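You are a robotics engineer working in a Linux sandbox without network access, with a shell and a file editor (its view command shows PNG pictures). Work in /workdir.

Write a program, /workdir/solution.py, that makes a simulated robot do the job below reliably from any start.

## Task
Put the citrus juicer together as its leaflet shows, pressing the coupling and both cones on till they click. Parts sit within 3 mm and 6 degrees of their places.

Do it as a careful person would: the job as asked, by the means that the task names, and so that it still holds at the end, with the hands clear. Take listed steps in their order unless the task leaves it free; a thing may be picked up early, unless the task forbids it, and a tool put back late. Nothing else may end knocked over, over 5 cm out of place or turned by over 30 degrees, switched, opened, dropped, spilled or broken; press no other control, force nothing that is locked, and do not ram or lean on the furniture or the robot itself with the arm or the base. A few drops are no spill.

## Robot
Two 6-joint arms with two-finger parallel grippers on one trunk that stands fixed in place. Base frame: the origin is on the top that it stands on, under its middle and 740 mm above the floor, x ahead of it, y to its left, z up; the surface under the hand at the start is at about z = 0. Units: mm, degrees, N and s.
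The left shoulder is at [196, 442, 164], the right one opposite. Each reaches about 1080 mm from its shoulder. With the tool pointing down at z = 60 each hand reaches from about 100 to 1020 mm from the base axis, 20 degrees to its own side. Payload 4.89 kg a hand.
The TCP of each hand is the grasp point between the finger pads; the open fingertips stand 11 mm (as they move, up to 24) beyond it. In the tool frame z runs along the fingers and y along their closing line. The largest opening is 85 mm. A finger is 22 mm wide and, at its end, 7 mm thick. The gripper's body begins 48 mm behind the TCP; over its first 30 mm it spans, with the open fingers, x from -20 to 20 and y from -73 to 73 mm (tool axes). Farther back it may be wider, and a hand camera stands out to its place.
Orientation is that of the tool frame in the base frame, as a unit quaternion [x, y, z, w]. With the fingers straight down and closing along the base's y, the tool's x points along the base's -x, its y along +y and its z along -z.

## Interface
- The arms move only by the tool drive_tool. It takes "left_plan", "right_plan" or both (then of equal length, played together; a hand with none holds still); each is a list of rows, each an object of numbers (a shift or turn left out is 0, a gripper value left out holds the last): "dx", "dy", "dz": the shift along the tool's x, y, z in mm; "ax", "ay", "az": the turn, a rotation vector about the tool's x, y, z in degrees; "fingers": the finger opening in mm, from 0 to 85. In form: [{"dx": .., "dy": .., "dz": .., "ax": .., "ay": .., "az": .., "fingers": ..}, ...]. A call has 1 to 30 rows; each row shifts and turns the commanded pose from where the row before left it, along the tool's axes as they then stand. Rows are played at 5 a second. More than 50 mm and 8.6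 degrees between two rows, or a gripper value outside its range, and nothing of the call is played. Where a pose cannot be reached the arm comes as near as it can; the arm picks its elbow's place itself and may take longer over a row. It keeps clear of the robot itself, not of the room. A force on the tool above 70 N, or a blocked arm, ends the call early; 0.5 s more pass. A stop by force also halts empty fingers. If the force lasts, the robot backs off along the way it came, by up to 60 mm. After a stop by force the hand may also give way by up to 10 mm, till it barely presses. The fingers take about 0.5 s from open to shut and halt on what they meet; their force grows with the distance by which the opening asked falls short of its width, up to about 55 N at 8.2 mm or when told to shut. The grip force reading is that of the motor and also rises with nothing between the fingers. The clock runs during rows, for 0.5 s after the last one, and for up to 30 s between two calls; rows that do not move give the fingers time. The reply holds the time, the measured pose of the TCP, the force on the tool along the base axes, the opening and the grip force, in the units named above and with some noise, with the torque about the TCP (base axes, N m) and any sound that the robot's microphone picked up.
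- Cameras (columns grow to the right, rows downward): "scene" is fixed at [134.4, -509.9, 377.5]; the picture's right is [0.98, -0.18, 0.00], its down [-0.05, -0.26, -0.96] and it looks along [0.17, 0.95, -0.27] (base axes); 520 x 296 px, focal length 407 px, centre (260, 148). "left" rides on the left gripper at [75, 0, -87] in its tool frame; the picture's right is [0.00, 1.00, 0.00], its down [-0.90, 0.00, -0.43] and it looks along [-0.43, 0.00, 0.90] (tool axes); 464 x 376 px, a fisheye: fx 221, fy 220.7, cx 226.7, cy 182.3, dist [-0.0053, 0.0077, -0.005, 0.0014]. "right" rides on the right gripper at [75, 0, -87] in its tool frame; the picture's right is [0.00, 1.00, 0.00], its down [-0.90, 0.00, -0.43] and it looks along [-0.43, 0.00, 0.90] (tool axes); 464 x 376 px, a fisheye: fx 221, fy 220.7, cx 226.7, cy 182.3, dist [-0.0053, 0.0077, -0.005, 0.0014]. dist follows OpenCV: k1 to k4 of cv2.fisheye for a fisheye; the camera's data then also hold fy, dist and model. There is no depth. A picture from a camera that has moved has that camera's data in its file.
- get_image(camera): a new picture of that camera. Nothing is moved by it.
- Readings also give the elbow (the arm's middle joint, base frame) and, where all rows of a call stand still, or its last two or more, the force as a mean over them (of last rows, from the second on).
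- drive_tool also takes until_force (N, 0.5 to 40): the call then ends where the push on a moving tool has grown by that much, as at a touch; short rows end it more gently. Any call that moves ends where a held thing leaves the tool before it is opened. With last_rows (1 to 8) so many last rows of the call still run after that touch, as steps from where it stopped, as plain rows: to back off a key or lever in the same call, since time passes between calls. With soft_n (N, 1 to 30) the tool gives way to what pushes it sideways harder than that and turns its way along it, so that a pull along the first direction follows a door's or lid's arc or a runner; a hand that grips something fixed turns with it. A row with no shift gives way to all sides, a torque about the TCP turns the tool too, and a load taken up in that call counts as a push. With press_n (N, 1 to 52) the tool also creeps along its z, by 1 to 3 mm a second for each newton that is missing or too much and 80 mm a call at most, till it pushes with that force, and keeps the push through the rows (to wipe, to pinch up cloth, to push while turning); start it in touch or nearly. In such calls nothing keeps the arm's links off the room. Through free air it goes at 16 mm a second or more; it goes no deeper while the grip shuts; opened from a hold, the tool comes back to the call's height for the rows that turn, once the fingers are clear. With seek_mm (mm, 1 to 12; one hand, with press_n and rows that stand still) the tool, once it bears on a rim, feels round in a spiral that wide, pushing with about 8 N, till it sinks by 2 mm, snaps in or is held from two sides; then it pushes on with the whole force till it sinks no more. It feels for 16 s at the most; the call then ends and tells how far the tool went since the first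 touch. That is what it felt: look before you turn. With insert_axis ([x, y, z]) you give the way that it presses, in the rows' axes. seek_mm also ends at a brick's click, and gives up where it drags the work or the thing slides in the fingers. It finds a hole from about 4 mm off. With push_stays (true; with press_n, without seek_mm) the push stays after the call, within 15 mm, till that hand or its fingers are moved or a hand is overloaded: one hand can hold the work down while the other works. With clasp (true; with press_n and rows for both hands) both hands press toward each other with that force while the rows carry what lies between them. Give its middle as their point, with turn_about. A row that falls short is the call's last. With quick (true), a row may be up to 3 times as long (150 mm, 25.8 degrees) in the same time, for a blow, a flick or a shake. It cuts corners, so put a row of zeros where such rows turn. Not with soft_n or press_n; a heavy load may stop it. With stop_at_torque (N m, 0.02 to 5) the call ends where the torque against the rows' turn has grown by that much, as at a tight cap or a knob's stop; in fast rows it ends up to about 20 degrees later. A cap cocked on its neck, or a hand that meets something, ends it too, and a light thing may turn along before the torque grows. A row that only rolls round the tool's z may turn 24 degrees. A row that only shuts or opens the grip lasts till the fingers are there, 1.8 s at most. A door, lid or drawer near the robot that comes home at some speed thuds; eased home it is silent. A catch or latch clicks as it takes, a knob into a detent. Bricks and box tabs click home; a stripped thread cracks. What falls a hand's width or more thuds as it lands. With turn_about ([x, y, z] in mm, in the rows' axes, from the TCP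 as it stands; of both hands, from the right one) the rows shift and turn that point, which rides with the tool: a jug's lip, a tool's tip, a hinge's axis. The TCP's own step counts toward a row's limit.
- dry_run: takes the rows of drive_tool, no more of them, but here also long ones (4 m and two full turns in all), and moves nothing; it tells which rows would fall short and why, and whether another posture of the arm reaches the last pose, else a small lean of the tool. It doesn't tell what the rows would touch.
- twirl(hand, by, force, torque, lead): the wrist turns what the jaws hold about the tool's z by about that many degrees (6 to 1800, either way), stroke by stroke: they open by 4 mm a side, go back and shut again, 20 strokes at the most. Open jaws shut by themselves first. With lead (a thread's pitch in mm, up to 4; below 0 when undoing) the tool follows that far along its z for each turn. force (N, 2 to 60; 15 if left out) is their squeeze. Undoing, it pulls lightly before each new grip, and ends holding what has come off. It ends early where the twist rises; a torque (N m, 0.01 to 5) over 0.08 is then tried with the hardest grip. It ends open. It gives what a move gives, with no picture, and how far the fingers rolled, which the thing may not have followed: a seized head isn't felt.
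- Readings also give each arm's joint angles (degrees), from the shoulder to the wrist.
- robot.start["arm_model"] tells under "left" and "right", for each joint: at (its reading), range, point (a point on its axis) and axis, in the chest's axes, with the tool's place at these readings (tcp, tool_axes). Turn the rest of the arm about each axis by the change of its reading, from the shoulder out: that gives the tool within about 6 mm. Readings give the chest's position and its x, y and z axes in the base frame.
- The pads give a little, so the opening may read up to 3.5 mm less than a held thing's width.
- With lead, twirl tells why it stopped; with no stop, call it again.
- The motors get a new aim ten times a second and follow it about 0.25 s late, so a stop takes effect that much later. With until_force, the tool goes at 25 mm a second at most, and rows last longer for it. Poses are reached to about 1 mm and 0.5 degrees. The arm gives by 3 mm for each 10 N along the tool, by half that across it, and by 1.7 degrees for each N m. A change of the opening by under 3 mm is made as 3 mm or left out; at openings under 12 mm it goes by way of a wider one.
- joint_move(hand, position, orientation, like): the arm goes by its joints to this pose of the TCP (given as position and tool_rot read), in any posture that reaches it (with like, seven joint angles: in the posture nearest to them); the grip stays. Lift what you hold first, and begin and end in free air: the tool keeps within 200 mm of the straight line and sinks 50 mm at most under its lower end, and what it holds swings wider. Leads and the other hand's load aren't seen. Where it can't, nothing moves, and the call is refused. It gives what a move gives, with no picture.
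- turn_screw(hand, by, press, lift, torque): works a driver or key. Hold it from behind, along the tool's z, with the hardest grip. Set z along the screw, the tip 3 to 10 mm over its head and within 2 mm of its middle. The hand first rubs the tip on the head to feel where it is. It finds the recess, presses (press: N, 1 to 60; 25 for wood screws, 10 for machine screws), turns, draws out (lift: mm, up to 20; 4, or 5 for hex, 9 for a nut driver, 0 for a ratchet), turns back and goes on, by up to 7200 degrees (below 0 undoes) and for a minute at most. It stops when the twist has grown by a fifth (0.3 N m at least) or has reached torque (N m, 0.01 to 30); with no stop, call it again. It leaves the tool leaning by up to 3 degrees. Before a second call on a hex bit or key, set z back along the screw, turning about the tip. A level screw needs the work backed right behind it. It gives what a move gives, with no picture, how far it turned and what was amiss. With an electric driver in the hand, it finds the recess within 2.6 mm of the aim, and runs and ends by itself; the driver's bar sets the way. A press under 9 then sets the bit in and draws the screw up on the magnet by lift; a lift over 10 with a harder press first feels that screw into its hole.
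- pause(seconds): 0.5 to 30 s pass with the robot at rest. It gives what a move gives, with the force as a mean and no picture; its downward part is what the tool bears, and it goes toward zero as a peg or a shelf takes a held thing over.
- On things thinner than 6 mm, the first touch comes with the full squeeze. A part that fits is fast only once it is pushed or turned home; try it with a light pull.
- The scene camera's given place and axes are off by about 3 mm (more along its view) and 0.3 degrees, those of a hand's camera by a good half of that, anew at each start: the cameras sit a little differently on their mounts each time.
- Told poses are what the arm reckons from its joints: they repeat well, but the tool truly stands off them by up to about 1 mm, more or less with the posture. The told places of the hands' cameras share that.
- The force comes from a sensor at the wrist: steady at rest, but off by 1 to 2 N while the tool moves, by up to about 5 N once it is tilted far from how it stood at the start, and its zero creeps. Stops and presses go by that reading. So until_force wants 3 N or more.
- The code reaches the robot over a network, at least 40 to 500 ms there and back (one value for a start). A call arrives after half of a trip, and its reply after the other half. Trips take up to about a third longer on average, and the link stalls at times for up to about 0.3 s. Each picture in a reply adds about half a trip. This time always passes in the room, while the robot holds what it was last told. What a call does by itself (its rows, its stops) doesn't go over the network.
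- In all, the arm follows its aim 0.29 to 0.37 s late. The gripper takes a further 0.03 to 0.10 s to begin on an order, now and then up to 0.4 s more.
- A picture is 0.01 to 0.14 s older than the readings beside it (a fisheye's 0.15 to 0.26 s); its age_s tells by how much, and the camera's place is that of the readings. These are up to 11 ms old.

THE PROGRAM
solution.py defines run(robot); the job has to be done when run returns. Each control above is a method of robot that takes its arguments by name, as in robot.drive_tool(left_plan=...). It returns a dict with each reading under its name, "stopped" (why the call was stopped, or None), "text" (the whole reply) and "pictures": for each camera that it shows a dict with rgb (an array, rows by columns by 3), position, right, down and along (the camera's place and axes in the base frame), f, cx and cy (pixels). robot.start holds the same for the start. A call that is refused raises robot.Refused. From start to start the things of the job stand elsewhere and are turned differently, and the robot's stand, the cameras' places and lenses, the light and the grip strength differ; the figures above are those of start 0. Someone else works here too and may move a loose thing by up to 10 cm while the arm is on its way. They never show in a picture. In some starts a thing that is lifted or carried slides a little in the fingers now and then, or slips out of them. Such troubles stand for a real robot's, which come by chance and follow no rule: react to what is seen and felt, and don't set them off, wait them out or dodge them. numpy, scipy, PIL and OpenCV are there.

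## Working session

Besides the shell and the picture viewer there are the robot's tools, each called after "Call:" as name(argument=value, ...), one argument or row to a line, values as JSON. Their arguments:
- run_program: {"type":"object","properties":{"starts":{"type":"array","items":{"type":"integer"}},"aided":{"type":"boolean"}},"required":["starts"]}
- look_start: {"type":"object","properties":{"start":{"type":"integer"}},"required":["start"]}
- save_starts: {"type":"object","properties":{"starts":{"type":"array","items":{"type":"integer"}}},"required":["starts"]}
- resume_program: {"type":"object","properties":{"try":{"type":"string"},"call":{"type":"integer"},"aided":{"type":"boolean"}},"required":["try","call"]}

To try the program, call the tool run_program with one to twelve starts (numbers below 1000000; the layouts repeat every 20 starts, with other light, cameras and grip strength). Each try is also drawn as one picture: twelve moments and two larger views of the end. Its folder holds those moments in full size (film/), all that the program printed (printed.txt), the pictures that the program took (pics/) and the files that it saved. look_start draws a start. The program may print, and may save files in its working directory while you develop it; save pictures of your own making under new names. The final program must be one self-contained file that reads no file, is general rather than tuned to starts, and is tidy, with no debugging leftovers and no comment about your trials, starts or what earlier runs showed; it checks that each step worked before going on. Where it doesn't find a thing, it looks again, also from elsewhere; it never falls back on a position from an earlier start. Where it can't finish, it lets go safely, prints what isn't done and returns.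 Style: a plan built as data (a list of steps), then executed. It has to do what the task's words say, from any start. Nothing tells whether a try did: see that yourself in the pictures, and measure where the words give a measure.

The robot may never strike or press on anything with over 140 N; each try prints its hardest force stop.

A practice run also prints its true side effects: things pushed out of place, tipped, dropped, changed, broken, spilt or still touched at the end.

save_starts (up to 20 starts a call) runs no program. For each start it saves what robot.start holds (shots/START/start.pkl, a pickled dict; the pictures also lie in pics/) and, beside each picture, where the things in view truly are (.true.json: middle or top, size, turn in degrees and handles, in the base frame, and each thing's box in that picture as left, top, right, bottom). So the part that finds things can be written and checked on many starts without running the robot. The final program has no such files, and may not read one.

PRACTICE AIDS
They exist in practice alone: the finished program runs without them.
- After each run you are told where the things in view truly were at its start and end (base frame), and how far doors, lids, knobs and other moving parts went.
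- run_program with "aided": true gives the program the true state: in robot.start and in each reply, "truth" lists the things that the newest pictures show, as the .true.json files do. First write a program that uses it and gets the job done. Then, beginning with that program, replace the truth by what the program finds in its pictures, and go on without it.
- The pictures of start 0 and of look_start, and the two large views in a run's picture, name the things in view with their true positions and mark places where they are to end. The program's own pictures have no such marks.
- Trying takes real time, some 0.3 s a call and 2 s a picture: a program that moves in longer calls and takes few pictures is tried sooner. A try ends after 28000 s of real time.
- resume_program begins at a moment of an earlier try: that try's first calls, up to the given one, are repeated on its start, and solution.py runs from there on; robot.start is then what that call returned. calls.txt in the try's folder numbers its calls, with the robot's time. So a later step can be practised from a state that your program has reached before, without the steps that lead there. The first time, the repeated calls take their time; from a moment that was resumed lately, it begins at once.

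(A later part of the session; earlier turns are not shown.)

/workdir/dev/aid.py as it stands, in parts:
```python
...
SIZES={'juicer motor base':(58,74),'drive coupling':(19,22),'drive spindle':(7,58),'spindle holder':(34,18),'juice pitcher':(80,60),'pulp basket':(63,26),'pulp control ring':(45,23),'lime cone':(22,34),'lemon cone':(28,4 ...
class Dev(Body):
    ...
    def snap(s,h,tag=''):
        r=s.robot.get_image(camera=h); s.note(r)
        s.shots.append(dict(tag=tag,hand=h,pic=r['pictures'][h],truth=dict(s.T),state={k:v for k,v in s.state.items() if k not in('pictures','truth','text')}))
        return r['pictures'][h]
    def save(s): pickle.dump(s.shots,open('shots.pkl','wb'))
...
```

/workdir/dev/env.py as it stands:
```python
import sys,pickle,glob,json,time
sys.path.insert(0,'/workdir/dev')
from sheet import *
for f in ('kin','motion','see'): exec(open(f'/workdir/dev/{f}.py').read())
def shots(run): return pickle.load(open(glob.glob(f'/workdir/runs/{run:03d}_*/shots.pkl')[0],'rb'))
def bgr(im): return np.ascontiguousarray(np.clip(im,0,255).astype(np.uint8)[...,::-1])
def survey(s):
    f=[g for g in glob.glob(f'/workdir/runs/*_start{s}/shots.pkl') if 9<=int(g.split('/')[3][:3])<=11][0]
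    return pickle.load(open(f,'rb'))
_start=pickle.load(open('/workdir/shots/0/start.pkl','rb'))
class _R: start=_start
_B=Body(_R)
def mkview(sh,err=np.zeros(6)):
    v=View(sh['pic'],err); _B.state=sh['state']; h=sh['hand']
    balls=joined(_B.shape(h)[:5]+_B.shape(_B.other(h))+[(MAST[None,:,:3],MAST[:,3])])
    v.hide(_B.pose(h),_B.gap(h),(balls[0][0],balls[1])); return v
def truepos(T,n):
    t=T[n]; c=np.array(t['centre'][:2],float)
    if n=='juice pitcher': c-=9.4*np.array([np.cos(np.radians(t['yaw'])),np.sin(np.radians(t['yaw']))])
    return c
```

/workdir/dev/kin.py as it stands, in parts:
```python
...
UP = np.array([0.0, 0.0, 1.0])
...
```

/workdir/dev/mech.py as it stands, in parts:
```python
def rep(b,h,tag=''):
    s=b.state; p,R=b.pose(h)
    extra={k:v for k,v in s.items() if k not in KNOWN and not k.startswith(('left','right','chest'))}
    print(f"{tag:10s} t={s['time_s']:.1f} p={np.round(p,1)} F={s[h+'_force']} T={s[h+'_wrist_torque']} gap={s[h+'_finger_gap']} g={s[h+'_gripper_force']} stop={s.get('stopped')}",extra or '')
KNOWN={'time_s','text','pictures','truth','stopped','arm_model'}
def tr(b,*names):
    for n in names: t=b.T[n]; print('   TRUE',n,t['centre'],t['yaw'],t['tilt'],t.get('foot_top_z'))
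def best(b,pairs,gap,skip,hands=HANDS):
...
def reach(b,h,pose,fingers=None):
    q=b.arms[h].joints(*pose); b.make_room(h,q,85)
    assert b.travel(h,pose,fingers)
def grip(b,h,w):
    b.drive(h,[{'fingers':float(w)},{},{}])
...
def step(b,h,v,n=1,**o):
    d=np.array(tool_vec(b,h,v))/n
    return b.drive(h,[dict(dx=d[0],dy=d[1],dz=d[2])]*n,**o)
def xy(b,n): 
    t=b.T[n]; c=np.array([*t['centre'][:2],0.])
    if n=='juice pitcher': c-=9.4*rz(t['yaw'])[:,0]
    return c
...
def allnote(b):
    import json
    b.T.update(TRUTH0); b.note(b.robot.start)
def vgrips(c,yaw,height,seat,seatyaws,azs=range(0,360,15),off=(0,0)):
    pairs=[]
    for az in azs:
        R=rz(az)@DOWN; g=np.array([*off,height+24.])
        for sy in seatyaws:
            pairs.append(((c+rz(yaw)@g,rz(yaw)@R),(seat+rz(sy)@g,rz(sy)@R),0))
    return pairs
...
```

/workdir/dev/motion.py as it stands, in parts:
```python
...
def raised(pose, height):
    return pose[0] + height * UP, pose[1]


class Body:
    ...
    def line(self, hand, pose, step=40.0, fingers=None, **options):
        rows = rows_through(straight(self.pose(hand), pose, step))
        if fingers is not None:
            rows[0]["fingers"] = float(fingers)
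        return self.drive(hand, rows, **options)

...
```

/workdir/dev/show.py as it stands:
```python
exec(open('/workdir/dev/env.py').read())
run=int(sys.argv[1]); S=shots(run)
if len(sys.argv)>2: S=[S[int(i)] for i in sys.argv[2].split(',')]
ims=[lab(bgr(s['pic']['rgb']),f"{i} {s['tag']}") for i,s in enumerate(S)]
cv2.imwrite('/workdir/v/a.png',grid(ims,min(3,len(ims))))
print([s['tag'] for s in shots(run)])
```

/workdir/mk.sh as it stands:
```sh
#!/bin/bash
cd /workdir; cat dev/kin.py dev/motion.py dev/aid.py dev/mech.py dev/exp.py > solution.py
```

Call:
resume_program(
  try="013_start10",
  call=113,
  aided=true,
)

```text
start 10: the program ran to its end; ended at 140 s after 20 calls; force stops 0; side effects: juicer spindle is still touched; picture: runs/014_start10/film.png
truly, at the start (base frame, mm): juicer motor base middle [395.0, 120.0, 37.0], turned 77.0 degrees; drive spindle middle [242.0, 199.0, 31.0], turned -91.0 degrees; juice pitcher middle [432.0, 272.0, 30.0], turned -1.0 degrees; pulp basket middle [435.0, -71.0, 13.0], turned 89.0 degrees; pulp control ring middle [451.0, -234.0, 12.0], turned 105.0 degrees; dust cover middle [461.0, 427.0, 32.0], turned 179.0 degrees; drive coupling middle [238.0, -104.0, 11.0], turned 171.0 degrees; lime cone middle [506.0, 80.0, 17.0], turned 95.0 degrees; lemon cone middle [275.0, 49.0, 23.0], turned 97.0 degrees; citrus juicer leaflet middle [640.0, 100.0, 133.0], turned -90.0 degrees; spindle holder middle [242.0, 199.0, 9.0], turned -91.0 degrees; brass thumb nut middle [326.0, -425.0, 8.0], turned -90.0 degrees
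truly, at the end (base frame, mm): juicer motor base middle [395.0, 120.0, 37.0], turned 77.0 degrees; drive spindle middle [394.0, 120.0, 131.0], turned 40.0 degrees; juice pitcher middle [432.0, 272.0, 30.0], turned -1.0 degrees; pulp basket middle [435.0, -71.0, 13.0], turned 89.0 degrees; pulp control ring middle [451.0, -234.0, 12.0], turned 105.0 degrees; dust cover middle [461.0, 427.0, 32.0], turned 179.0 degrees; drive coupling middle [395.0, 120.0, 77.0], turned 0.0 degrees; lime cone middle [506.0, 80.0, 17.0], turned 95.0 degrees; lemon cone middle [275.0, 49.0, 23.0], turned 97.0 degrees; spindle holder middle [242.0, 199.0, 9.0], turned -91.0 degrees; citrus juicer leaflet middle [640.0, 100.0, 133.0], turned -90.0 degrees
down0      t=122.0 p=[395.  119.7 121.9] F=[-0.8, -0.6, 5.4] T=[-0.1, 0.04, 0.0] gap=12.9 g=53.1 stop=None 
down1      t=122.9 p=[395.  119.8 121.8] F=[-1.4, -1.4, 9.5] T=[-0.16, 0.07, 0.03] gap=12.9 g=52.6 stop=None 
down2      t=123.9 p=[395.1 119.8 121.8] F=[-2.0, -1.8, 12.1] T=[-0.18, 0.09, 0.01] gap=12.9 g=53.1 stop=None 
   TRUE drive spindle [395.0, 120.0, 103.0] 0.0 0 [76.0, 130.0]
   TRUE drive coupling [395.0, 120.0, 77.0] 0.0 0 [62.0, 92.0]
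at 20      t=127.7 p=[395.4 119.8 139.9] F=[0.0, 0.3, 0.2] T=[-0.04, 0.02, 0.01] gap=12.9 g=52.6 stop=None 
pushed     t=129.3 p=[395.4 120.3 135.1] F=[0.2, 1.0, 1.1] T=[-0.03, -0.04, 0.01] gap=12.9 g=52.7 stop=stopped in row 5 (right hand): the force on the tool changed by as much as was asked; the commanded pose now lies on the row's line, as far along as the tool got {'stopped in row 5 (right hand)': "the force on the tool changed by as much as was asked; the commanded pose now lies on the row's line, as far along as the tool got"}
   TRUE drive spindle [395.0, 120.0, 116.0] 20.0 0 [89.0, 143.0]
   TRUE drive coupling [395.0, 120.0, 77.0] 0.0 0 [62.0, 92.0]
at 30      t=132.4 p=[394.9 120.  139.7] F=[-0.3, 0.2, 0.5] T=[-0.02, -0.05, 0.01] gap=12.9 g=52.6 stop=None 
pushed     t=134.0 p=[395.5 119.9 135.4] F=[0.8, 0.5, 1.0] T=[0.0, -0.03, 0.03] gap=12.9 g=52.5 stop=stopped in row 5 (right hand): the force on the tool changed by as much as was asked; the commanded pose now lies on the row's line, as far along as the tool got {'stopped in row 5 (right hand)': "the force on the tool changed by as much as was asked; the commanded pose now lies on the row's line, as far along as the tool got"}
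   TRUE drive spindle [395.0, 120.0, 116.0] 30.0 0 [89.0, 143.0]
   TRUE drive coupling [395.0, 120.0, 77.0] 0.0 0 [62.0, 92.0]
at 40      t=137.1 p=[394.  119.7 139.2] F=[-0.2, -0.1, 0.2] T=[0.02, -0.01, 0.02] gap=12.9 g=53.3 stop=None 
pushed     t=138.7 p=[395.3 120.1 135.1] F=[0.7, 0.1, 1.5] T=[0.01, 0.03, 0.03] gap=12.9 g=53.0 stop=stopped in row 5 (right hand): the force on the tool changed by as much as was asked; the commanded pose now lies on the row's line, as far along as the tool got {'stopped in row 5 (right hand)': "the force on the tool changed by as much as was asked; the commanded pose now lies on the row's line, as far along as the tool got"}
   TRUE drive spindle [395.0, 120.0, 116.0] 40.0 0 [89.0, 143.0]
   TRUE drive coupling [395.0, 120.0, 77.0] 0.0 0 [62.0, 92.0]
```

View /workdir/v/a.png

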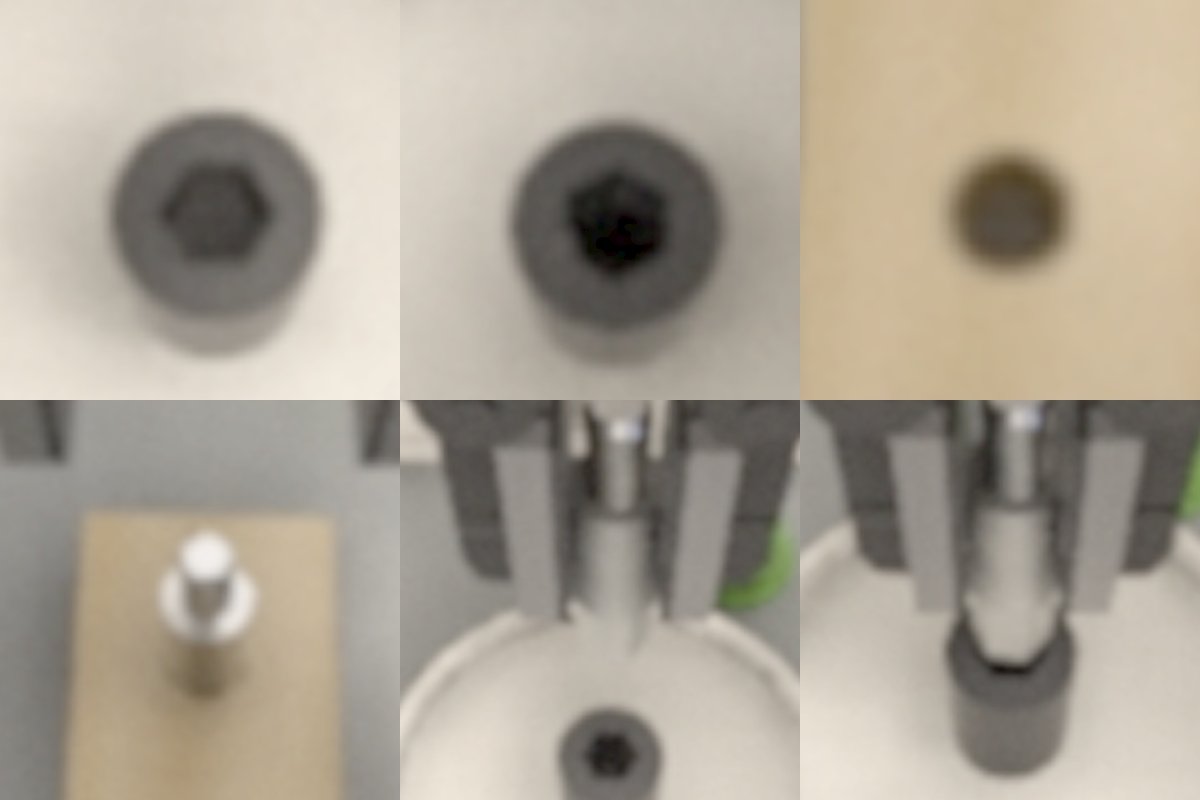

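```bash
cd /workdir && sed -i "s/extra={k:v for k,v in s.items() if k not in KNOWN and not k.startswith(('left','right','chest'))}/extra={k:v for k,v in s.items() if k not in KNOWN and not k.startswith(('left','right','chest','stopped'))}/; s/stop={s.get('stopped')}/stop={(s.get('stopped') or '')[:70]}/" dev/mech.py && cat >> dev/mech.py <<'E'
def mate(b,n,c,yaw,height,seat,seatyaws,opening,shut,start,limit,azs=range(0,360,15),off=(0,0),steps=14,stepmm=1.5,release=True):
    base=xy(b,'juicer motor base')
    h,(pick,place,_)=best(b,vgrips(c,yaw,height,base+seat*UP,seatyaws,azs=azs,off=off),opening,(n,'juicer motor base','stack','drive coupling','drive spindle'))
    reach(b,h,raised(pick,80),opening); b.snap(h,n+' hover')
    b.line(h,raised(pick,8),step=25); b.line(h,pick,step=4); rep(b,h,'at pick'); b.snap(h,n+' at pick')
    grip(b,h,shut); rep(b,h,'closed'); b.snap(h,n+' closed')
    b.line(h,raised(pick,170),step=25); rep(b,h,'lifted'); b.snap(h,n+' lifted'); tr(b,n)
    reach(b,h,raised(place,95)); b.snap(h,n+' above'); tr(b,n)
    b.line(h,raised(place,start+6),step=12,until_force=8.); rep(b,h,'near')
    b.line(h,raised(place,start),step=3,until_force=8.); rep(b,h,'near'); b.snap(h,n+' near')
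    for i in range(steps):
        step(b,h,[0,0,-stepmm]); rep(b,h,'down%d'%i)
        if b.state[h+'_force'][2]>limit or b.state['stopped']: break
    b.snap(h,n+' in'); tr(b,n)
    if release:
        step(b,h,[0,0,max(0,b.state[h+'_force'][2]-2)*0.3]); grip(b,h,opening); step(b,h,[0,0,100],4); b.snap(h,n+' left'); tr(b,n,'juicer motor base')
        b.room.posts.pop(n,None)
    return h
E
cat > dev/exp.py <<'E'
def run(robot):
    b=Dev(robot); allnote(b); h='right'
    step(b,h,[0,0,3]); grip(b,h,30); step(b,h,[0,0,100],4); b.snap(h,'spindle left'); tr(b,'drive spindle')
    try:
        n='juice pitcher'; mate(b,n,xy(b,n),b.T[n]['yaw'],24,62,[77],42,24,8,8,azs=(0,180,90,270))
        n='pulp basket'; mate(b,n,xy(b,n),b.T[n]['yaw'],3.5,103,[77],34,14,9,8)
        n='pulp control ring'; mate(b,n,xy(b,n),b.T[n]['yaw'],8,106,[77],22,0,9,8,azs=(90,270),off=(38,0))
    finally: b.save()
E
./mk.sh; sed -n 110,120p runs/014_start10/calls.txt
```

```text
110 118.2 s drive_tool
111 119.1 s drive_tool
112 120.1 s drive_tool
113 121.0 s drive_tool
114 122.0 s drive_tool
115 122.9 s drive_tool
116 123.9 s drive_tool
117 123.9 s get_image
118 125.3 s drive_tool
119 126.7 s drive_tool
120 127.7 s drive_tool
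```

Call:
resume_program(
  try="014_start10",
  call=116,
  aided=true,
)

```text
start 10: the program ran to its end; ended at 219 s after 86 calls; force stops 0; side effects: none; picture: runs/015_start10/film.png
truly, at the start (base frame, mm): juicer motor base middle [395.0, 120.0, 37.0], turned 77.0 degrees; drive spindle middle [242.0, 199.0, 31.0], turned -91.0 degrees; juice pitcher middle [432.0, 272.0, 30.0], turned -1.0 degrees; pulp basket middle [435.0, -71.0, 13.0], turned 89.0 degrees; pulp control ring middle [451.0, -234.0, 12.0], turned 105.0 degrees; dust cover middle [461.0, 427.0, 32.0], turned 179.0 degrees; drive coupling middle [238.0, -104.0, 11.0], turned 171.0 degrees; lime cone middle [506.0, 80.0, 17.0], turned 95.0 degrees; lemon cone middle [275.0, 49.0, 23.0], turned 97.0 degrees; citrus juicer leaflet middle [640.0, 100.0, 133.0], turned -90.0 degrees; spindle holder middle [242.0, 199.0, 9.0], turned -91.0 degrees; brass thumb nut middle [326.0, -425.0, 8.0], turned -90.0 degrees
truly, at the end (base frame, mm): juicer motor base middle [395.0, 120.0, 37.0], turned 77.0 degrees; drive spindle middle [395.0, 121.0, 103.0], turned 0.0 degrees; juice pitcher middle [397.0, 131.0, 92.0], turned 81.0 degrees; pulp basket middle [396.0, 121.0, 119.0], turned 77.0 degrees; pulp control ring middle [396.0, 122.0, 121.0], turned 77.0 degrees; dust cover middle [461.0, 427.0, 32.0], turned 179.0 degrees; drive coupling middle [395.0, 120.0, 77.0], turned 0.0 degrees; lime cone middle [506.0, 80.0, 17.0], turned 95.0 degrees; lemon cone middle [275.0, 49.0, 23.0], turned 97.0 degrees; citrus juicer leaflet middle [640.0, 100.0, 133.0], turned -90.0 degrees; spindle holder middle [242.0, 199.0, 9.0], turned -91.0 degrees
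 225.0]
near       t=181.1 p=[395.3 120.2 145.1] F=[0.1, 0.0, -0.2] T=[-0.02, 0.03, 0.02] gap=22.1 g=41.7 stop= 
near       t=182.2 p=[395.6 120.3 140.2] F=[0.1, 0.0, 0.1] T=[0.0, 0.02, 0.03] gap=22.1 g=41.5 stop= 
down0      t=183.3 p=[395.7 120.  138.6] F=[0.1, 0.3, 0.1] T=[-0.04, 0.02, 0.03] gap=22.1 g=41.0 stop= 
down1      t=184.2 p=[395.8 120.3 136.3] F=[0.2, 0.0, 0.1] T=[0.0, 0.04, 0.02] gap=22.1 g=41.2 stop= 
down2      t=185.3 p=[395.8 120.3 135.4] F=[0.2, 0.0, 0.1] T=[-0.01, 0.04, 0.01] gap=22.1 g=41.4 stop= 
down3      t=186.3 p=[395.7 120.4 134.3] F=[0.1, 0.4, 0.4] T=[-0.05, 0.03, 0.01] gap=22.1 g=40.9 stop= 
down4      t=187.2 p=[395.8 120.4 134. ] F=[0.0, -0.1, 2.3] T=[0.11, 0.08, 0.03] gap=22.1 g=41.2 stop= 
down5      t=188.2 p=[395.5 120.3 133.4] F=[-0.8, -1.7, 7.5] T=[0.18, 0.06, 0.01] gap=22.1 g=41.4 stop= 
down6      t=189.1 p=[395.5 120.4 133.4] F=[-1.5, -2.4, 9.9] T=[0.16, 0.05, 0.04] gap=22.1 g=40.9 stop= 
   TRUE pulp basket [395.0, 120.0, 119.0] 77.0 0 [106.0, 132.0]
   TRUE pulp basket [395.0, 120.0, 119.0] 77.0 0 [106.0, 132.0]
   TRUE juicer motor base [395.0, 120.0, 37.0] 77.0 0 [0.0, 74.0]
[(np.float64(-1010.8699999999999), np.float64(-10.869999999999834), 'right', np.int64(1)), (np.float64(-1010.87), np.float64(-10.870000000000005), 'left', np.int64(1))]
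at pick    t=199.2 p=[ 440.6 -196.9   31.9] F=[0.1, 0.2, 0.4] T=[-0.05, 0.02, 0.01] gap=22.4 g=0.1 stop= 
closed     t=200.8 p=[ 440.6 -197.    32.1] F=[-0.2, 0.0, 1.0] T=[-0.05, -0.02, 0.02] gap=6.1 g=51.6 stop= 
lifted     t=203.1 p=[ 441.5 -196.7  202.2] F=[0.4, 0.0, -0.3] T=[0.01, 0.06, 0.01] gap=6.1 g=50.8 stop= 
   TRUE pulp control ring [452.0, -233.0, 182.0] 105.0 0 [170.0, 194.0]
   TRUE pulp control ring [394.0, 120.0, 207.0] 77.0 1 [195.0, 219.0]
near       t=210.3 p=[403.9 156.9 152.8] F=[-0.1, 0.2, 0.2] T=[-0.02, 0.0, 0.01] gap=6.1 g=50.8 stop= 
near       t=211.4 p=[404.1 157.  147. ] F=[-0.1, -0.3, 0.3] T=[0.05, -0.01, 0.02] gap=6.1 g=50.7 stop= 
down0      t=212.5 p=[404.1 156.9 146.3] F=[-0.2, -0.1, 2.1] T=[-0.03, -0.04, 0.02] gap=6.1 g=51.1 stop= 
down1      t=213.4 p=[404.1 157.  146.2] F=[-0.8, -0.5, 5.3] T=[-0.05, -0.09, 0.0] gap=6.1 g=51.9 stop= 
down2      t=214.4 p=[404.1 157.1 146.1] F=[-1.6, -0.9, 9.4] T=[-0.08, -0.14, -0.01] gap=6.1 g=51.6 stop= 
   TRUE pulp control ring [396.0, 120.0, 121.0] 77.0 0 [109.0, 132.0]
   TRUE pulp control ring [396.0, 122.0, 121.0] 77.0 0 [109.0, 132.0]
   TRUE juicer motor base [395.0, 120.0, 37.0] 77.0 0 [0.0, 74.0]
```

```bash
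cd /workdir && head -34 runs/015_start10/printed.txt | cut -c1-170; python dev/show.py 15 1,3,5,6,8,11,13,15,23; tail -2 runs/015_start10/calls.txt
```

```text
   TRUE drive spindle [395.0, 120.0, 103.0] 0.0 0 [76.0, 130.0]
[(np.float64(15.0), np.float64(31.680000000000057), 'left', np.int64(0)), (np.float64(15.0), np.float64(31.679999999999886), 'right', np.int64(0))]
at pick    t=138.5 p=[422.4 272.3  47.6] F=[0.3, -0.1, 0.2] T=[0.03, 0.04, 0.04] gap=42.5 g=0.1 stop= 
closed     t=140.1 p=[422.3 272.3  47.6] F=[0.2, -0.3, 0.2] T=[0.04, 0.01, 0.04] gap=29.9 g=30.1 stop= 
lifted     t=142.4 p=[422.  272.1 217.8] F=[0.0, -0.1, -0.7] T=[0.02, 0.01, 0.0] gap=29.9 g=30.2 stop= 
   TRUE juice pitcher [431.0, 272.0, 200.0] -1.0 0 [170.0, 231.0]
   TRUE juice pitcher [398.0, 129.0, 187.0] 77.0 0 [157.0, 218.0]
near       t=150.0 p=[394.9 120.4 135.4] F=[0.3, -0.3, 1.3] T=[0.07, 0.01, 0.02] gap=29.9 g=30.7 stop=stopped in row 7 (left hand): the force on the tool changed by as mu
near       t=151.3 p=[394.9 120.3 135.4] F=[0.3, -0.4, 1.3] T=[0.08, -0.01, 0.01] gap=29.9 g=30.1 stop=stopped in row 3 (left hand): the force on the tool changed by as m
down0      t=152.3 p=[394.5 120.3 135.4] F=[0.9, 0.4, 3.0] T=[0.06, -0.07, 0.01] gap=29.9 g=30.9 stop= 
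down1      t=153.3 p=[394.8 120.2 135.3] F=[-0.4, 0.5, 7.5] T=[0.1, -0.05, 0.02] gap=29.9 g=30.4 stop= 
down2      t=154.2 p=[394.7 120.1 135.2] F=[0.5, 1.0, 10.0] T=[0.12, -0.12, 0.02] gap=29.9 g=30.0 stop= 
   TRUE juice pitcher [397.0, 129.0, 118.0] 77.0 1 [86.0, 149.0]
   TRUE juice pitcher [397.0, 129.0, 92.0] 81.0 0 [62.0, 122.0]
   TRUE juicer motor base [395.0, 120.0, 37.0] 77.0 0 [0.0, 74.0]
[(np.float64(10.41000000000022), np.float64(10.41000000000022), 'right', np.int64(19)), (np.float64(10.409999999999943), np.float64(10.409999999999943), 'left', np.int64(
at pick    t=169.4 p=[435.  -70.8  27.4] F=[-0.2, 0.3, 0.4] T=[-0.05, -0.02, 0.01] gap=34.3 g=0.0 stop= 
closed     t=171.0 p=[434.9 -70.8  27.3] F=[0.0, 0.5, 0.7] T=[-0.07, 0.0, 0.01] gap=22.1 g=41.1 stop= 
lifted     t=173.3 p=[435.3 -71.  197.8] F=[0.0, 0.1, -0.7] T=[-0.02, 0.02, 0.0] gap=22.1 g=41.1 stop= 
   TRUE pulp basket [435.0, -71.0, 184.0] 89.0 0 [170.0, 197.0]
   TRUE pulp basket [393.0, 120.0, 211.0] 77.0 0 [198.0, 225.0]
near       t=181.1 p=[395.3 120.2 145.1] F=[0.1, 0.0, -0.2] T=[-0.02, 0.03, 0.02] gap=22.1 g=41.7 stop= 
near       t=182.2 p=[395.6 120.3 140.2] F=[0.1, 0.0, 0.1] T=[0.0, 0.02, 0.03] gap=22.1 g=41.5 stop= 
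down0      t=183.3 p=[395.7 120.  138.6] F=[0.1, 0.3, 0.1] T=[-0.04, 0.02, 0.03] gap=22.1 g=41.0 stop= 
down1      t=184.2 p=[395.8 120.3 136.3] F=[0.2, 0.0, 0.1] T=[0.0, 0.04, 0.02] gap=22.1 g=41.2 stop= 
down2      t=185.3 p=[395.8 120.3 135.4] F=[0.2, 0.0, 0.1] T=[-0.01, 0.04, 0.01] gap=22.1 g=41.4 stop= 
down3      t=186.3 p=[395.7 120.4 134.3] F=[0.1, 0.4, 0.4] T=[-0.05, 0.03, 0.01] gap=22.1 g=40.9 stop= 
down4      t=187.2 p=[395.8 120.4 134. ] F=[0.0, -0.1, 2.3] T=[0.11, 0.08, 0.03] gap=22.1 g=41.2 stop= 
down5      t=188.2 p=[395.5 120.3 133.4] F=[-0.8, -1.7, 7.5] T=[0.18, 0.06, 0.01] gap=22.1 g=41.4 stop= 
down6      t=189.1 p=[395.5 120.4 133.4] F=[-1.5, -2.4, 9.9] T=[0.16, 0.05, 0.04] gap=22.1 g=40.9 stop= 
   TRUE pulp basket [395.0, 120.0, 119.0] 77.0 0 [106.0, 132.0]
   TRUE pulp basket [395.0, 120.0, 119.0] 77.0 0 [106.0, 132.0]
   TRUE juicer motor base [395.0, 120.0, 37.0] 77.0 0 [0.0, 74.0]
[(np.float64(-1010.8699999999999), np.float64(-10.869999999999834), 'right', np.int64(1)), (np.float64(-1010.87), np.float64(-10.870000000000005), 'left', np.int64(1))]
['spindle left', 'juice pitcher hover', 'juice pitcher at pick', 'juice pitcher closed', 'juice pitcher lifted', 'juice pitcher above', 'juice pitcher near', 'juice pitcher in', 'juice pitcher left', 'pulp basket hover', 'pulp basket at pick', 'pulp basket closed', 'pulp basket lifted', 'pulp basket above', 'pulp basket near', 'pulp basket in', 'pulp basket left', 'pulp control ring hover', 'pulp control ring at pick', 'pulp control ring closed', 'pulp control ring lifted', 'pulp control ring above', 'pulp control ring near', 'pulp control ring in', 'pulp control ring left']
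201 218.9 s drive_tool
202 219.0 s get_image
```

View /workdir/v/a.png

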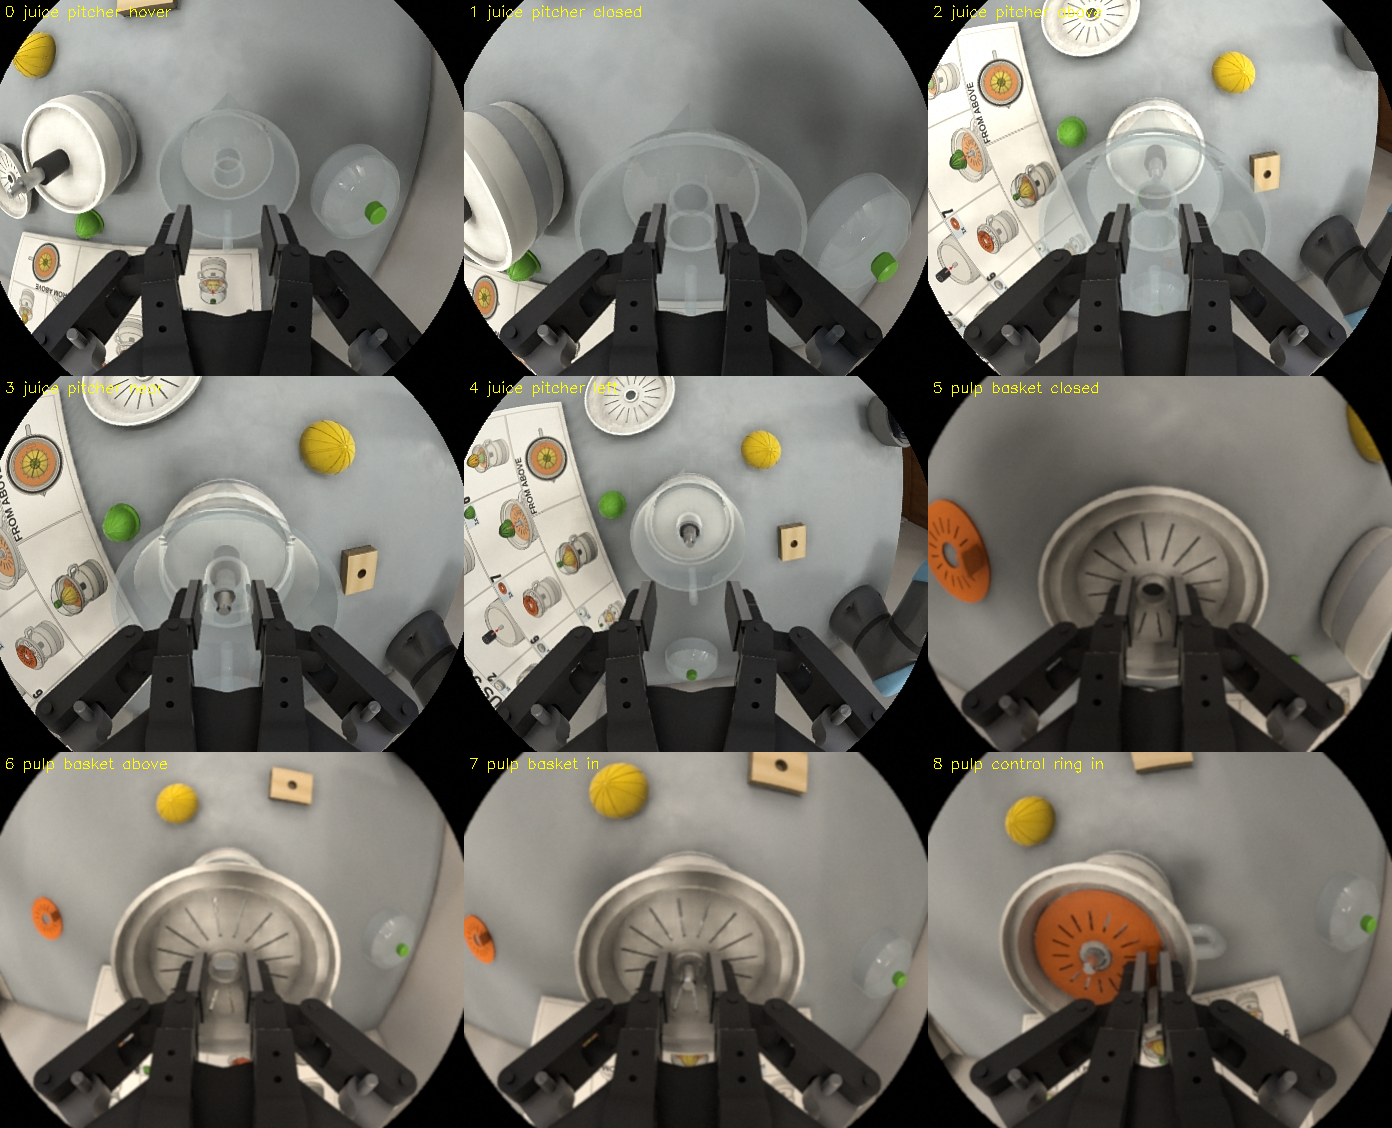

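```bash
cd /workdir && cat > dev/exp.py <<'E'
def run(robot):
    b=Dev(robot); allnote(b)
    for n in ('juice pitcher','pulp basket','pulp control ring','drive spindle','drive coupling'): b.room.posts.pop(n); SIZES.pop(n)
    b.room.posts['stack']=[(395,120,63,132)]
    try:
        n='lime cone'; y=b.T[n]['yaw']; mate(b,n,xy(b,n),y,3.5,113,[77],54,0,19,48,azs=(0,180),steps=30)
        n='lemon cone'; y=b.T[n]['yaw']; mate(b,n,xy(b,n),y,3.5,113,[77],70,0,19,48,azs=(0,180),steps=30)
        n='dust cover'; y=b.T[n]['yaw']; mate(b,n,xy(b,n),y,51,123,[77],36,14,14,8)
    finally: b.save()
E
./mk.sh
```

```text
(no output)
```

Call:
resume_program(
  try="015_start10",
  call=201,
  aided=true,
)

```text
start 10: the program crashed; ended at 325 s after 102 calls; force stops 0; side effects: none; picture: runs/016_start10/film.png
truly, at the start (base frame, mm): juicer motor base middle [395.0, 120.0, 37.0], turned 77.0 degrees; drive spindle middle [242.0, 199.0, 31.0], turned -91.0 degrees; juice pitcher middle [432.0, 272.0, 30.0], turned -1.0 degrees; pulp basket middle [435.0, -71.0, 13.0], turned 89.0 degrees; pulp control ring middle [451.0, -234.0, 12.0], turned 105.0 degrees; dust cover middle [461.0, 427.0, 32.0], turned 179.0 degrees; drive coupling middle [238.0, -104.0, 11.0], turned 171.0 degrees; lime cone middle [506.0, 80.0, 17.0], turned 95.0 degrees; lemon cone middle [275.0, 49.0, 23.0], turned 97.0 degrees; citrus juicer leaflet middle [640.0, 100.0, 133.0], turned -90.0 degrees; spindle holder middle [242.0, 199.0, 9.0], turned -91.0 degrees; brass thumb nut middle [326.0, -425.0, 8.0], turned -90.0 degrees
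truly, at the end (base frame, mm): juicer motor base middle [395.0, 120.0, 37.0], turned 77.0 degrees; juice pitcher middle [396.0, 130.0, 92.0], turned 80.0 degrees; pulp basket middle [395.0, 121.0, 119.0], turned 65.0 degrees; pulp control ring middle [395.0, 121.0, 121.0], turned 73.0 degrees; dust cover middle [461.0, 427.0, 32.0], turned 179.0 degrees; lime cone middle [395.0, 120.0, 133.0], turned 77.0 degrees; lemon cone middle [395.0, 120.0, 142.0], turned 77.0 degrees; spindle holder middle [242.0, 199.0, 9.0], turned -91.0 degrees; citrus juicer leaflet middle [640.0, 100.0, 133.0], turned -90.0 degrees
.9 stop= 
down21     t=307.0 p=[396.1 121.8 144. ] F=[-0.7, 0.1, 39.1] T=[-0.03, 0.05, 0.02] gap=56.1 g=52.9 stop= 
down22     t=307.9 p=[396.3 121.3 142.5] F=[-0.3, -0.1, 35.5] T=[-0.05, -0.06, 0.02] gap=56.1 g=53.5 stop= 
down23     t=308.9 p=[395.8 121.7 138.3] F=[0.1, -0.2, 34.0] T=[-0.07, 0.04, 0.03] gap=56.1 g=52.4 stop= 
down24     t=309.8 p=[396.  121.3 137.7] F=[-0.2, -0.1, 33.9] T=[-0.03, 0.0, 0.02] gap=56.1 g=53.0 stop= 
down25     t=310.8 p=[395.9 121.5 136.2] F=[-0.5, -0.6, 33.9] T=[-0.02, 0.03, 0.02] gap=56.1 g=52.7 stop= 
down26     t=311.8 p=[396.  121.6 134.3] F=[-0.4, -0.3, 33.2] T=[-0.02, 0.02, 0.0] gap=56.1 g=52.3 stop= 
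down27     t=312.7 p=[396.1 121.5 132.6] F=[0.0, 0.0, 32.8] T=[-0.06, 0.1, 0.02] gap=56.1 g=51.3 stop= 
down28     t=313.6 p=[396.1 121.8 132.1] F=[-0.9, -1.9, 35.9] T=[-0.08, 0.08, 0.04] gap=56.1 g=51.1 stop= 
down29     t=314.6 p=[396.1 121.8 132.1] F=[-1.6, -0.6, 38.9] T=[-0.11, 0.11, 0.01] gap=56.1 g=51.9 stop= 
   TRUE lemon cone [396.0, 121.0, 141.0] 77.0 0 [118.0, 164.0]
   TRUE lemon cone [395.0, 120.0, 142.0] 77.0 0 [119.0, 165.0]
   TRUE juicer motor base [395.0, 120.0, 37.0] 77.0 0 [0.0, 74.0]
[(np.float64(-1041.6091666161358), np.float64(-41.60916661613578), 'left', np.int64(0)), (np.float64(-1999.0), np.float64(-999.0), 'right', np.int64(0))]
Traceback (most recent call last):
  File "solution.py", line 448, in run
    n='dust cover'; y=b.T[n]['yaw']; mate(b,n,xy(b,n),y,51,123,[77],36,14,14,8)
                                     ~~~~^^^^^^^^^^^^^^^^^^^^^^^^^^^^^^^^^^^^^^
  File "solution.py", line 426, in mate
    reach(b,h,raised(pick,80),opening); b.snap(h,n+' hover')
    ~~~~~^^^^^^^^^^^^^^^^^^^^^^^^^^^^^
  File "solution.py", line 388, in reach
    assert b.travel(h,pose,fingers)
           ~~~~~~~~^^^^^^^^^^^^^^^^
  File "solution.py", line 327, in travel
    return self.travel_to(hand, self.arms[hand].joints(*pose)[0], fingers)
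           ~~~~~~~~~~~~~~^^^^^^^^^^^^^^^^^^^^^^^^^^^^^^^^^^^^^^^^^^^^^^^^^
  File "solution.py", line 322, in travel_to
    raise Trouble(f"the {hand} arm didn't get through: {stopped}")
<run_path>.Trouble: the left arm didn't get through: stopped in row 23 (left hand): the arm was blocked (forearm on something outside); the commanded pose is now the measured one
```

```bash
cd /workdir && cut -c1-150 runs/016_start10/printed.txt | sed 's/ T=\[[^]]*\]//' | head -90; python dev/show.py 16 0,2,4,6,10,12,14,18,23
```

```text
[(np.float64(-1005.8692223822314), np.float64(-5.8692223822314915), 'right', np.int64(0)), (np.float64(-1005.8692223822314), np.float64(-5.86922238223
at pick    t=226.1 p=[506.1  79.4  26.3] F=[2.2, -1.0, 1.9] gap=54.1 g=0.0 stop= 
closed     t=227.9 p=[505.5  80.1  26.5] F=[0.1, 0.0, 0.5] gap=36.0 g=52.8 stop= 
lifted     t=230.2 p=[505.4  80.2 197.7] F=[0.0, 0.0, -0.8] gap=36.0 g=52.4 stop= 
   TRUE lime cone [505.0, 80.0, 189.0] 95.0 0 [171.0, 206.0]
   TRUE lime cone [395.0, 120.0, 226.0] 77.0 0 [209.0, 243.0]
near       t=236.0 p=[395.2 120.2 165.7] F=[0.3, 0.0, 0.5] gap=36.0 g=52.9 stop= 
near       t=237.3 p=[395.  119.9 159.3] F=[-0.1, 0.1, 0.2] gap=36.0 g=52.4 stop= 
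down0      t=238.4 p=[395.  119.8 158.2] F=[0.2, -0.1, 0.3] gap=36.0 g=52.8 stop= 
down1      t=239.3 p=[394.9 119.8 156.2] F=[0.0, -0.2, 0.0] gap=36.0 g=53.4 stop= 
down2      t=240.3 p=[394.7 119.7 154.9] F=[0.0, -0.3, 0.4] gap=36.0 g=52.6 stop= 
down3      t=241.2 p=[395.  120.  153.1] F=[0.1, 0.1, 0.2] gap=36.0 g=53.0 stop= 
down4      t=242.2 p=[394.9 119.6 151.8] F=[-0.3, -0.2, 0.0] gap=36.0 g=53.2 stop= 
down5      t=243.1 p=[394.8 119.7 150.3] F=[0.0, 0.4, 0.2] gap=36.0 g=52.6 stop= 
down6      t=244.1 p=[394.9 119.6 148.8] F=[-0.1, 0.1, 0.3] gap=36.0 g=53.3 stop= 
down7      t=245.0 p=[394.9 119.7 147.8] F=[-0.1, 0.2, 0.0] gap=36.0 g=52.6 stop= 
down8      t=246.0 p=[395.  119.8 145.5] F=[-0.1, 0.4, 0.3] gap=36.0 g=52.8 stop= 
down9      t=246.9 p=[394.8 119.8 144.5] F=[0.2, 0.0, 0.4] gap=36.0 g=52.1 stop= 
down10     t=247.9 p=[394.9 119.6 143.3] F=[0.2, 0.1, 0.9] gap=36.0 g=52.9 stop= 
down11     t=248.8 p=[395.  119.7 143. ] F=[-0.3, -0.1, 4.5] gap=36.0 g=52.4 stop= 
down12     t=249.8 p=[395.2 120.  142.9] F=[-0.5, -0.2, 7.2] gap=36.0 g=53.0 stop= 
down13     t=250.7 p=[395.1 119.8 142.8] F=[-0.4, -0.6, 9.6] gap=36.0 g=52.5 stop= 
down14     t=251.7 p=[395.2 119.8 142.7] F=[0.2, 0.4, 13.2] gap=36.0 g=52.5 stop= 
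down15     t=252.7 p=[395.5 120.3 142.6] F=[0.1, -1.0, 15.6] gap=36.0 g=53.5 stop= 
down16     t=253.6 p=[395.4 120.1 142.5] F=[-0.1, -0.1, 17.4] gap=36.0 g=52.9 stop= 
down17     t=254.5 p=[395.6 120.1 142.4] F=[-0.6, -0.3, 21.7] gap=36.0 g=53.2 stop= 
down18     t=255.5 p=[395.7 120.2 142.4] F=[-0.7, -0.6, 24.0] gap=36.0 g=52.7 stop= 
down19     t=256.4 p=[395.7 120.3 142.3] F=[-1.4, -1.0, 28.2] gap=36.0 g=52.8 stop= 
down20     t=257.4 p=[395.9 120.5 142.1] F=[-1.6, -1.3, 30.1] gap=36.0 g=53.0 stop= 
down21     t=258.3 p=[395.9 120.7 141.2] F=[-2.9, -2.1, 33.2] gap=36.0 g=53.2 stop= {'heard': 'snap'}
down22     t=259.3 p=[395.9 120.8 141.2] F=[-2.8, -2.6, 35.2] gap=36.0 g=53.0 stop= 
down23     t=260.2 p=[396.  121.1 141.1] F=[-3.4, -2.8, 39.2] gap=36.0 g=53.1 stop= 
down24     t=261.2 p=[396.  120.8 141.1] F=[-4.0, -1.6, 41.7] gap=36.0 g=52.9 stop= 
down25     t=262.1 p=[396.  121.4 141.1] F=[-4.4, -3.7, 45.8] gap=36.0 g=52.7 stop= 
down26     t=263.1 p=[396.1 121.3 141. ] F=[-4.9, -2.9, 47.9] gap=36.0 g=53.1 stop= 
down27     t=264.0 p=[396.2 121.3 141. ] F=[-5.2, -3.0, 50.3] gap=36.0 g=52.8 stop= 
   TRUE lime cone [396.0, 121.0, 132.0] 77.0 0 [115.0, 149.0]
   TRUE lime cone [396.0, 120.0, 133.0] 77.0 0 [116.0, 150.0]
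   TRUE juicer motor base [395.0, 120.0, 37.0] 77.0 0 [0.0, 74.0]
[(np.float64(15.0), np.float64(17.75999999999994), 'right', np.int64(0)), (np.float64(15.0), np.float64(17.759999999999827), 'left', np.int64(0))]
at pick    t=274.1 p=[274.5  49.5  27.7] F=[0.1, -0.1, 0.5] gap=70.7 g=0.0 stop= 
closed     t=275.8 p=[274.5  49.3  27.9] F=[0.1, -0.3, 0.4] gap=56.1 g=52.8 stop= 
lifted     t=278.0 p=[274.5  48.1 197.1] F=[-0.3, -0.2, -0.9] gap=56.1 g=52.4 stop= 
   TRUE lemon cone [274.0, 47.0, 192.0] 97.0 0 [169.0, 216.0]
   TRUE lemon cone [395.0, 119.0, 231.0] 77.0 1 [207.0, 254.0]
near       t=284.6 p=[395.3 119.9 165.7] F=[-0.3, 0.0, 0.2] gap=56.1 g=52.7 stop= 
near       t=286.0 p=[394.8 119.8 159.1] F=[0.0, 0.3, -0.3] gap=56.1 g=52.4 stop= 
down0      t=287.0 p=[394.7 119.6 158.1] F=[0.4, -0.1, -0.1] gap=56.1 g=52.2 stop= 
down1      t=287.9 p=[394.9 119.8 155.9] F=[0.0, -0.2, -0.1] gap=56.1 g=52.9 stop= 
down2      t=288.9 p=[394.9 119.8 155. ] F=[0.2, -0.3, 0.3] gap=56.1 g=53.0 stop= 
down3      t=289.8 p=[395.  119.8 153. ] F=[-0.1, -0.4, 0.1] gap=56.1 g=52.1 stop= 
down4      t=290.8 p=[394.8 120.  151.7] F=[0.0, -0.1, 0.0] gap=56.1 g=52.3 stop= 
down5      t=291.7 p=[394.9 119.7 150.5] F=[0.1, 0.0, 0.3] gap=56.1 g=52.8 stop= 
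down6      t=292.7 p=[394.9 119.7 148.4] F=[-0.1, 0.1, -0.1] gap=56.1 g=53.1 stop= 
down7      t=293.6 p=[395.1 119.9 147.9] F=[0.3, 0.5, 1.9] gap=56.1 g=52.7 stop= 
down8      t=294.6 p=[394.6 120.  147.6] F=[1.5, 0.7, 4.6] gap=56.1 g=52.6 stop= 
down9      t=295.5 p=[394.9 120.3 147.5] F=[0.2, -0.2, 7.2] gap=56.1 g=52.4 stop= 
down10     t=296.5 p=[394.8 119.9 147.4] F=[0.1, 0.2, 11.3] gap=56.1 g=52.2 stop= 
down11     t=297.4 p=[394.8 119.9 147.3] F=[-0.2, 0.0, 13.7] gap=56.1 g=52.5 stop= 
down12     t=298.4 p=[395.5 120.5 147.2] F=[-0.8, -0.8, 16.9] gap=56.1 g=51.9 stop= 
down13     t=299.3 p=[395.4 120.2 147.1] F=[-0.9, -0.4, 19.6] gap=56.1 g=52.7 stop= 
down14     t=300.3 p=[395.6 120.8 146.1] F=[-0.5, -0.9, 20.2] gap=56.1 g=52.8 stop= {'heard': 'snap'}
down15     t=301.2 p=[395.8 120.8 146. ] F=[-1.2, -0.9, 23.9] gap=56.1 g=52.7 stop= 
down16     t=302.2 p=[396. 121. 146.] F=[-1.2, -1.3, 26.0] gap=56.1 g=53.0 stop= 
down17     t=303.1 p=[395.8 121.2 146. ] F=[-0.4, -1.6, 30.2] gap=56.1 g=52.9 stop= 
down18     t=304.1 p=[396.  121.8 146. ] F=[-0.9, -0.3, 32.1] gap=56.1 g=53.4 stop= 
down19     t=305.1 p=[395.8 121.3 145.7] F=[-0.8, -0.2, 33.8] gap=56.1 g=52.5 stop= 
down20     t=306.1 p=[396.  121.8 144.1] F=[-0.6, 0.5, 35.9] gap=56.1 g=52.9 stop= 
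down21     t=307.0 p=[396.1 121.8 144. ] F=[-0.7, 0.1, 39.1] gap=56.1 g=52.9 stop= 
down22     t=307.9 p=[396.3 121.3 142.5] F=[-0.3, -0.1, 35.5] gap=56.1 g=53.5 stop= 
down23     t=308.9 p=[395.8 121.7 138.3] F=[0.1, -0.2, 34.0] gap=56.1 g=52.4 stop= 
down24     t=309.8 p=[396.  121.3 137.7] F=[-0.2, -0.1, 33.9] gap=56.1 g=53.0 stop= 
down25     t=310.8 p=[395.9 121.5 136.2] F=[-0.5, -0.6, 33.9] gap=56.1 g=52.7 stop= 
down26     t=311.8 p=[396.  121.6 134.3] F=[-0.4, -0.3, 33.2] gap=56.1 g=52.3 stop= 
down27     t=312.7 p=[396.1 121.5 132.6] F=[0.0, 0.0, 32.8] gap=56.1 g=51.3 stop= 
down28     t=313.6 p=[396.1 121.8 132.1] F=[-0.9, -1.9, 35.9] gap=56.1 g=51.1 stop= 
down29     t=314.6 p=[396.1 121.8 132.1] F=[-1.6, -0.6, 38.9] gap=56.1 g=51.9 stop= 
   TRUE lemon cone [396.0, 121.0, 141.0] 77.0 0 [118.0, 164.0]
   TRUE lemon cone [395.0, 120.0, 142.0] 77.0 0 [119.0, 165.0]
   TRUE juicer motor base [395.0, 120.0, 37.0] 77.0 0 [0.0, 74.0]
[(np.float64(-1041.6091666161358), np.float64(-41.60916661613578), 'left', np.int64(0)), (np.float64(-1999.0), np.float64(-999.0), 'right', np.int64(0
Traceback (most recent call last):
  File "solution.py", line 448, in run
    n='dust cover'; y=b.T[n]['yaw']; mate(b,n,xy(b,n),y,51,123,[77],36,14,14,8)
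                                     ~~~~^^^^^^^^^^^^^^^^^^^^^^^^^^^^^^^^^^^^^^
  File "solution.py", line 426, in mateTraceback (most recent call last):
  File "/workdir/dev/show.py", line 3, in <module>
    if len(sys.argv)>2: S=[S[int(i)] for i in sys.argv[2].split(',')]
                           ~^^^^^^^^
IndexError: list index out of range
```

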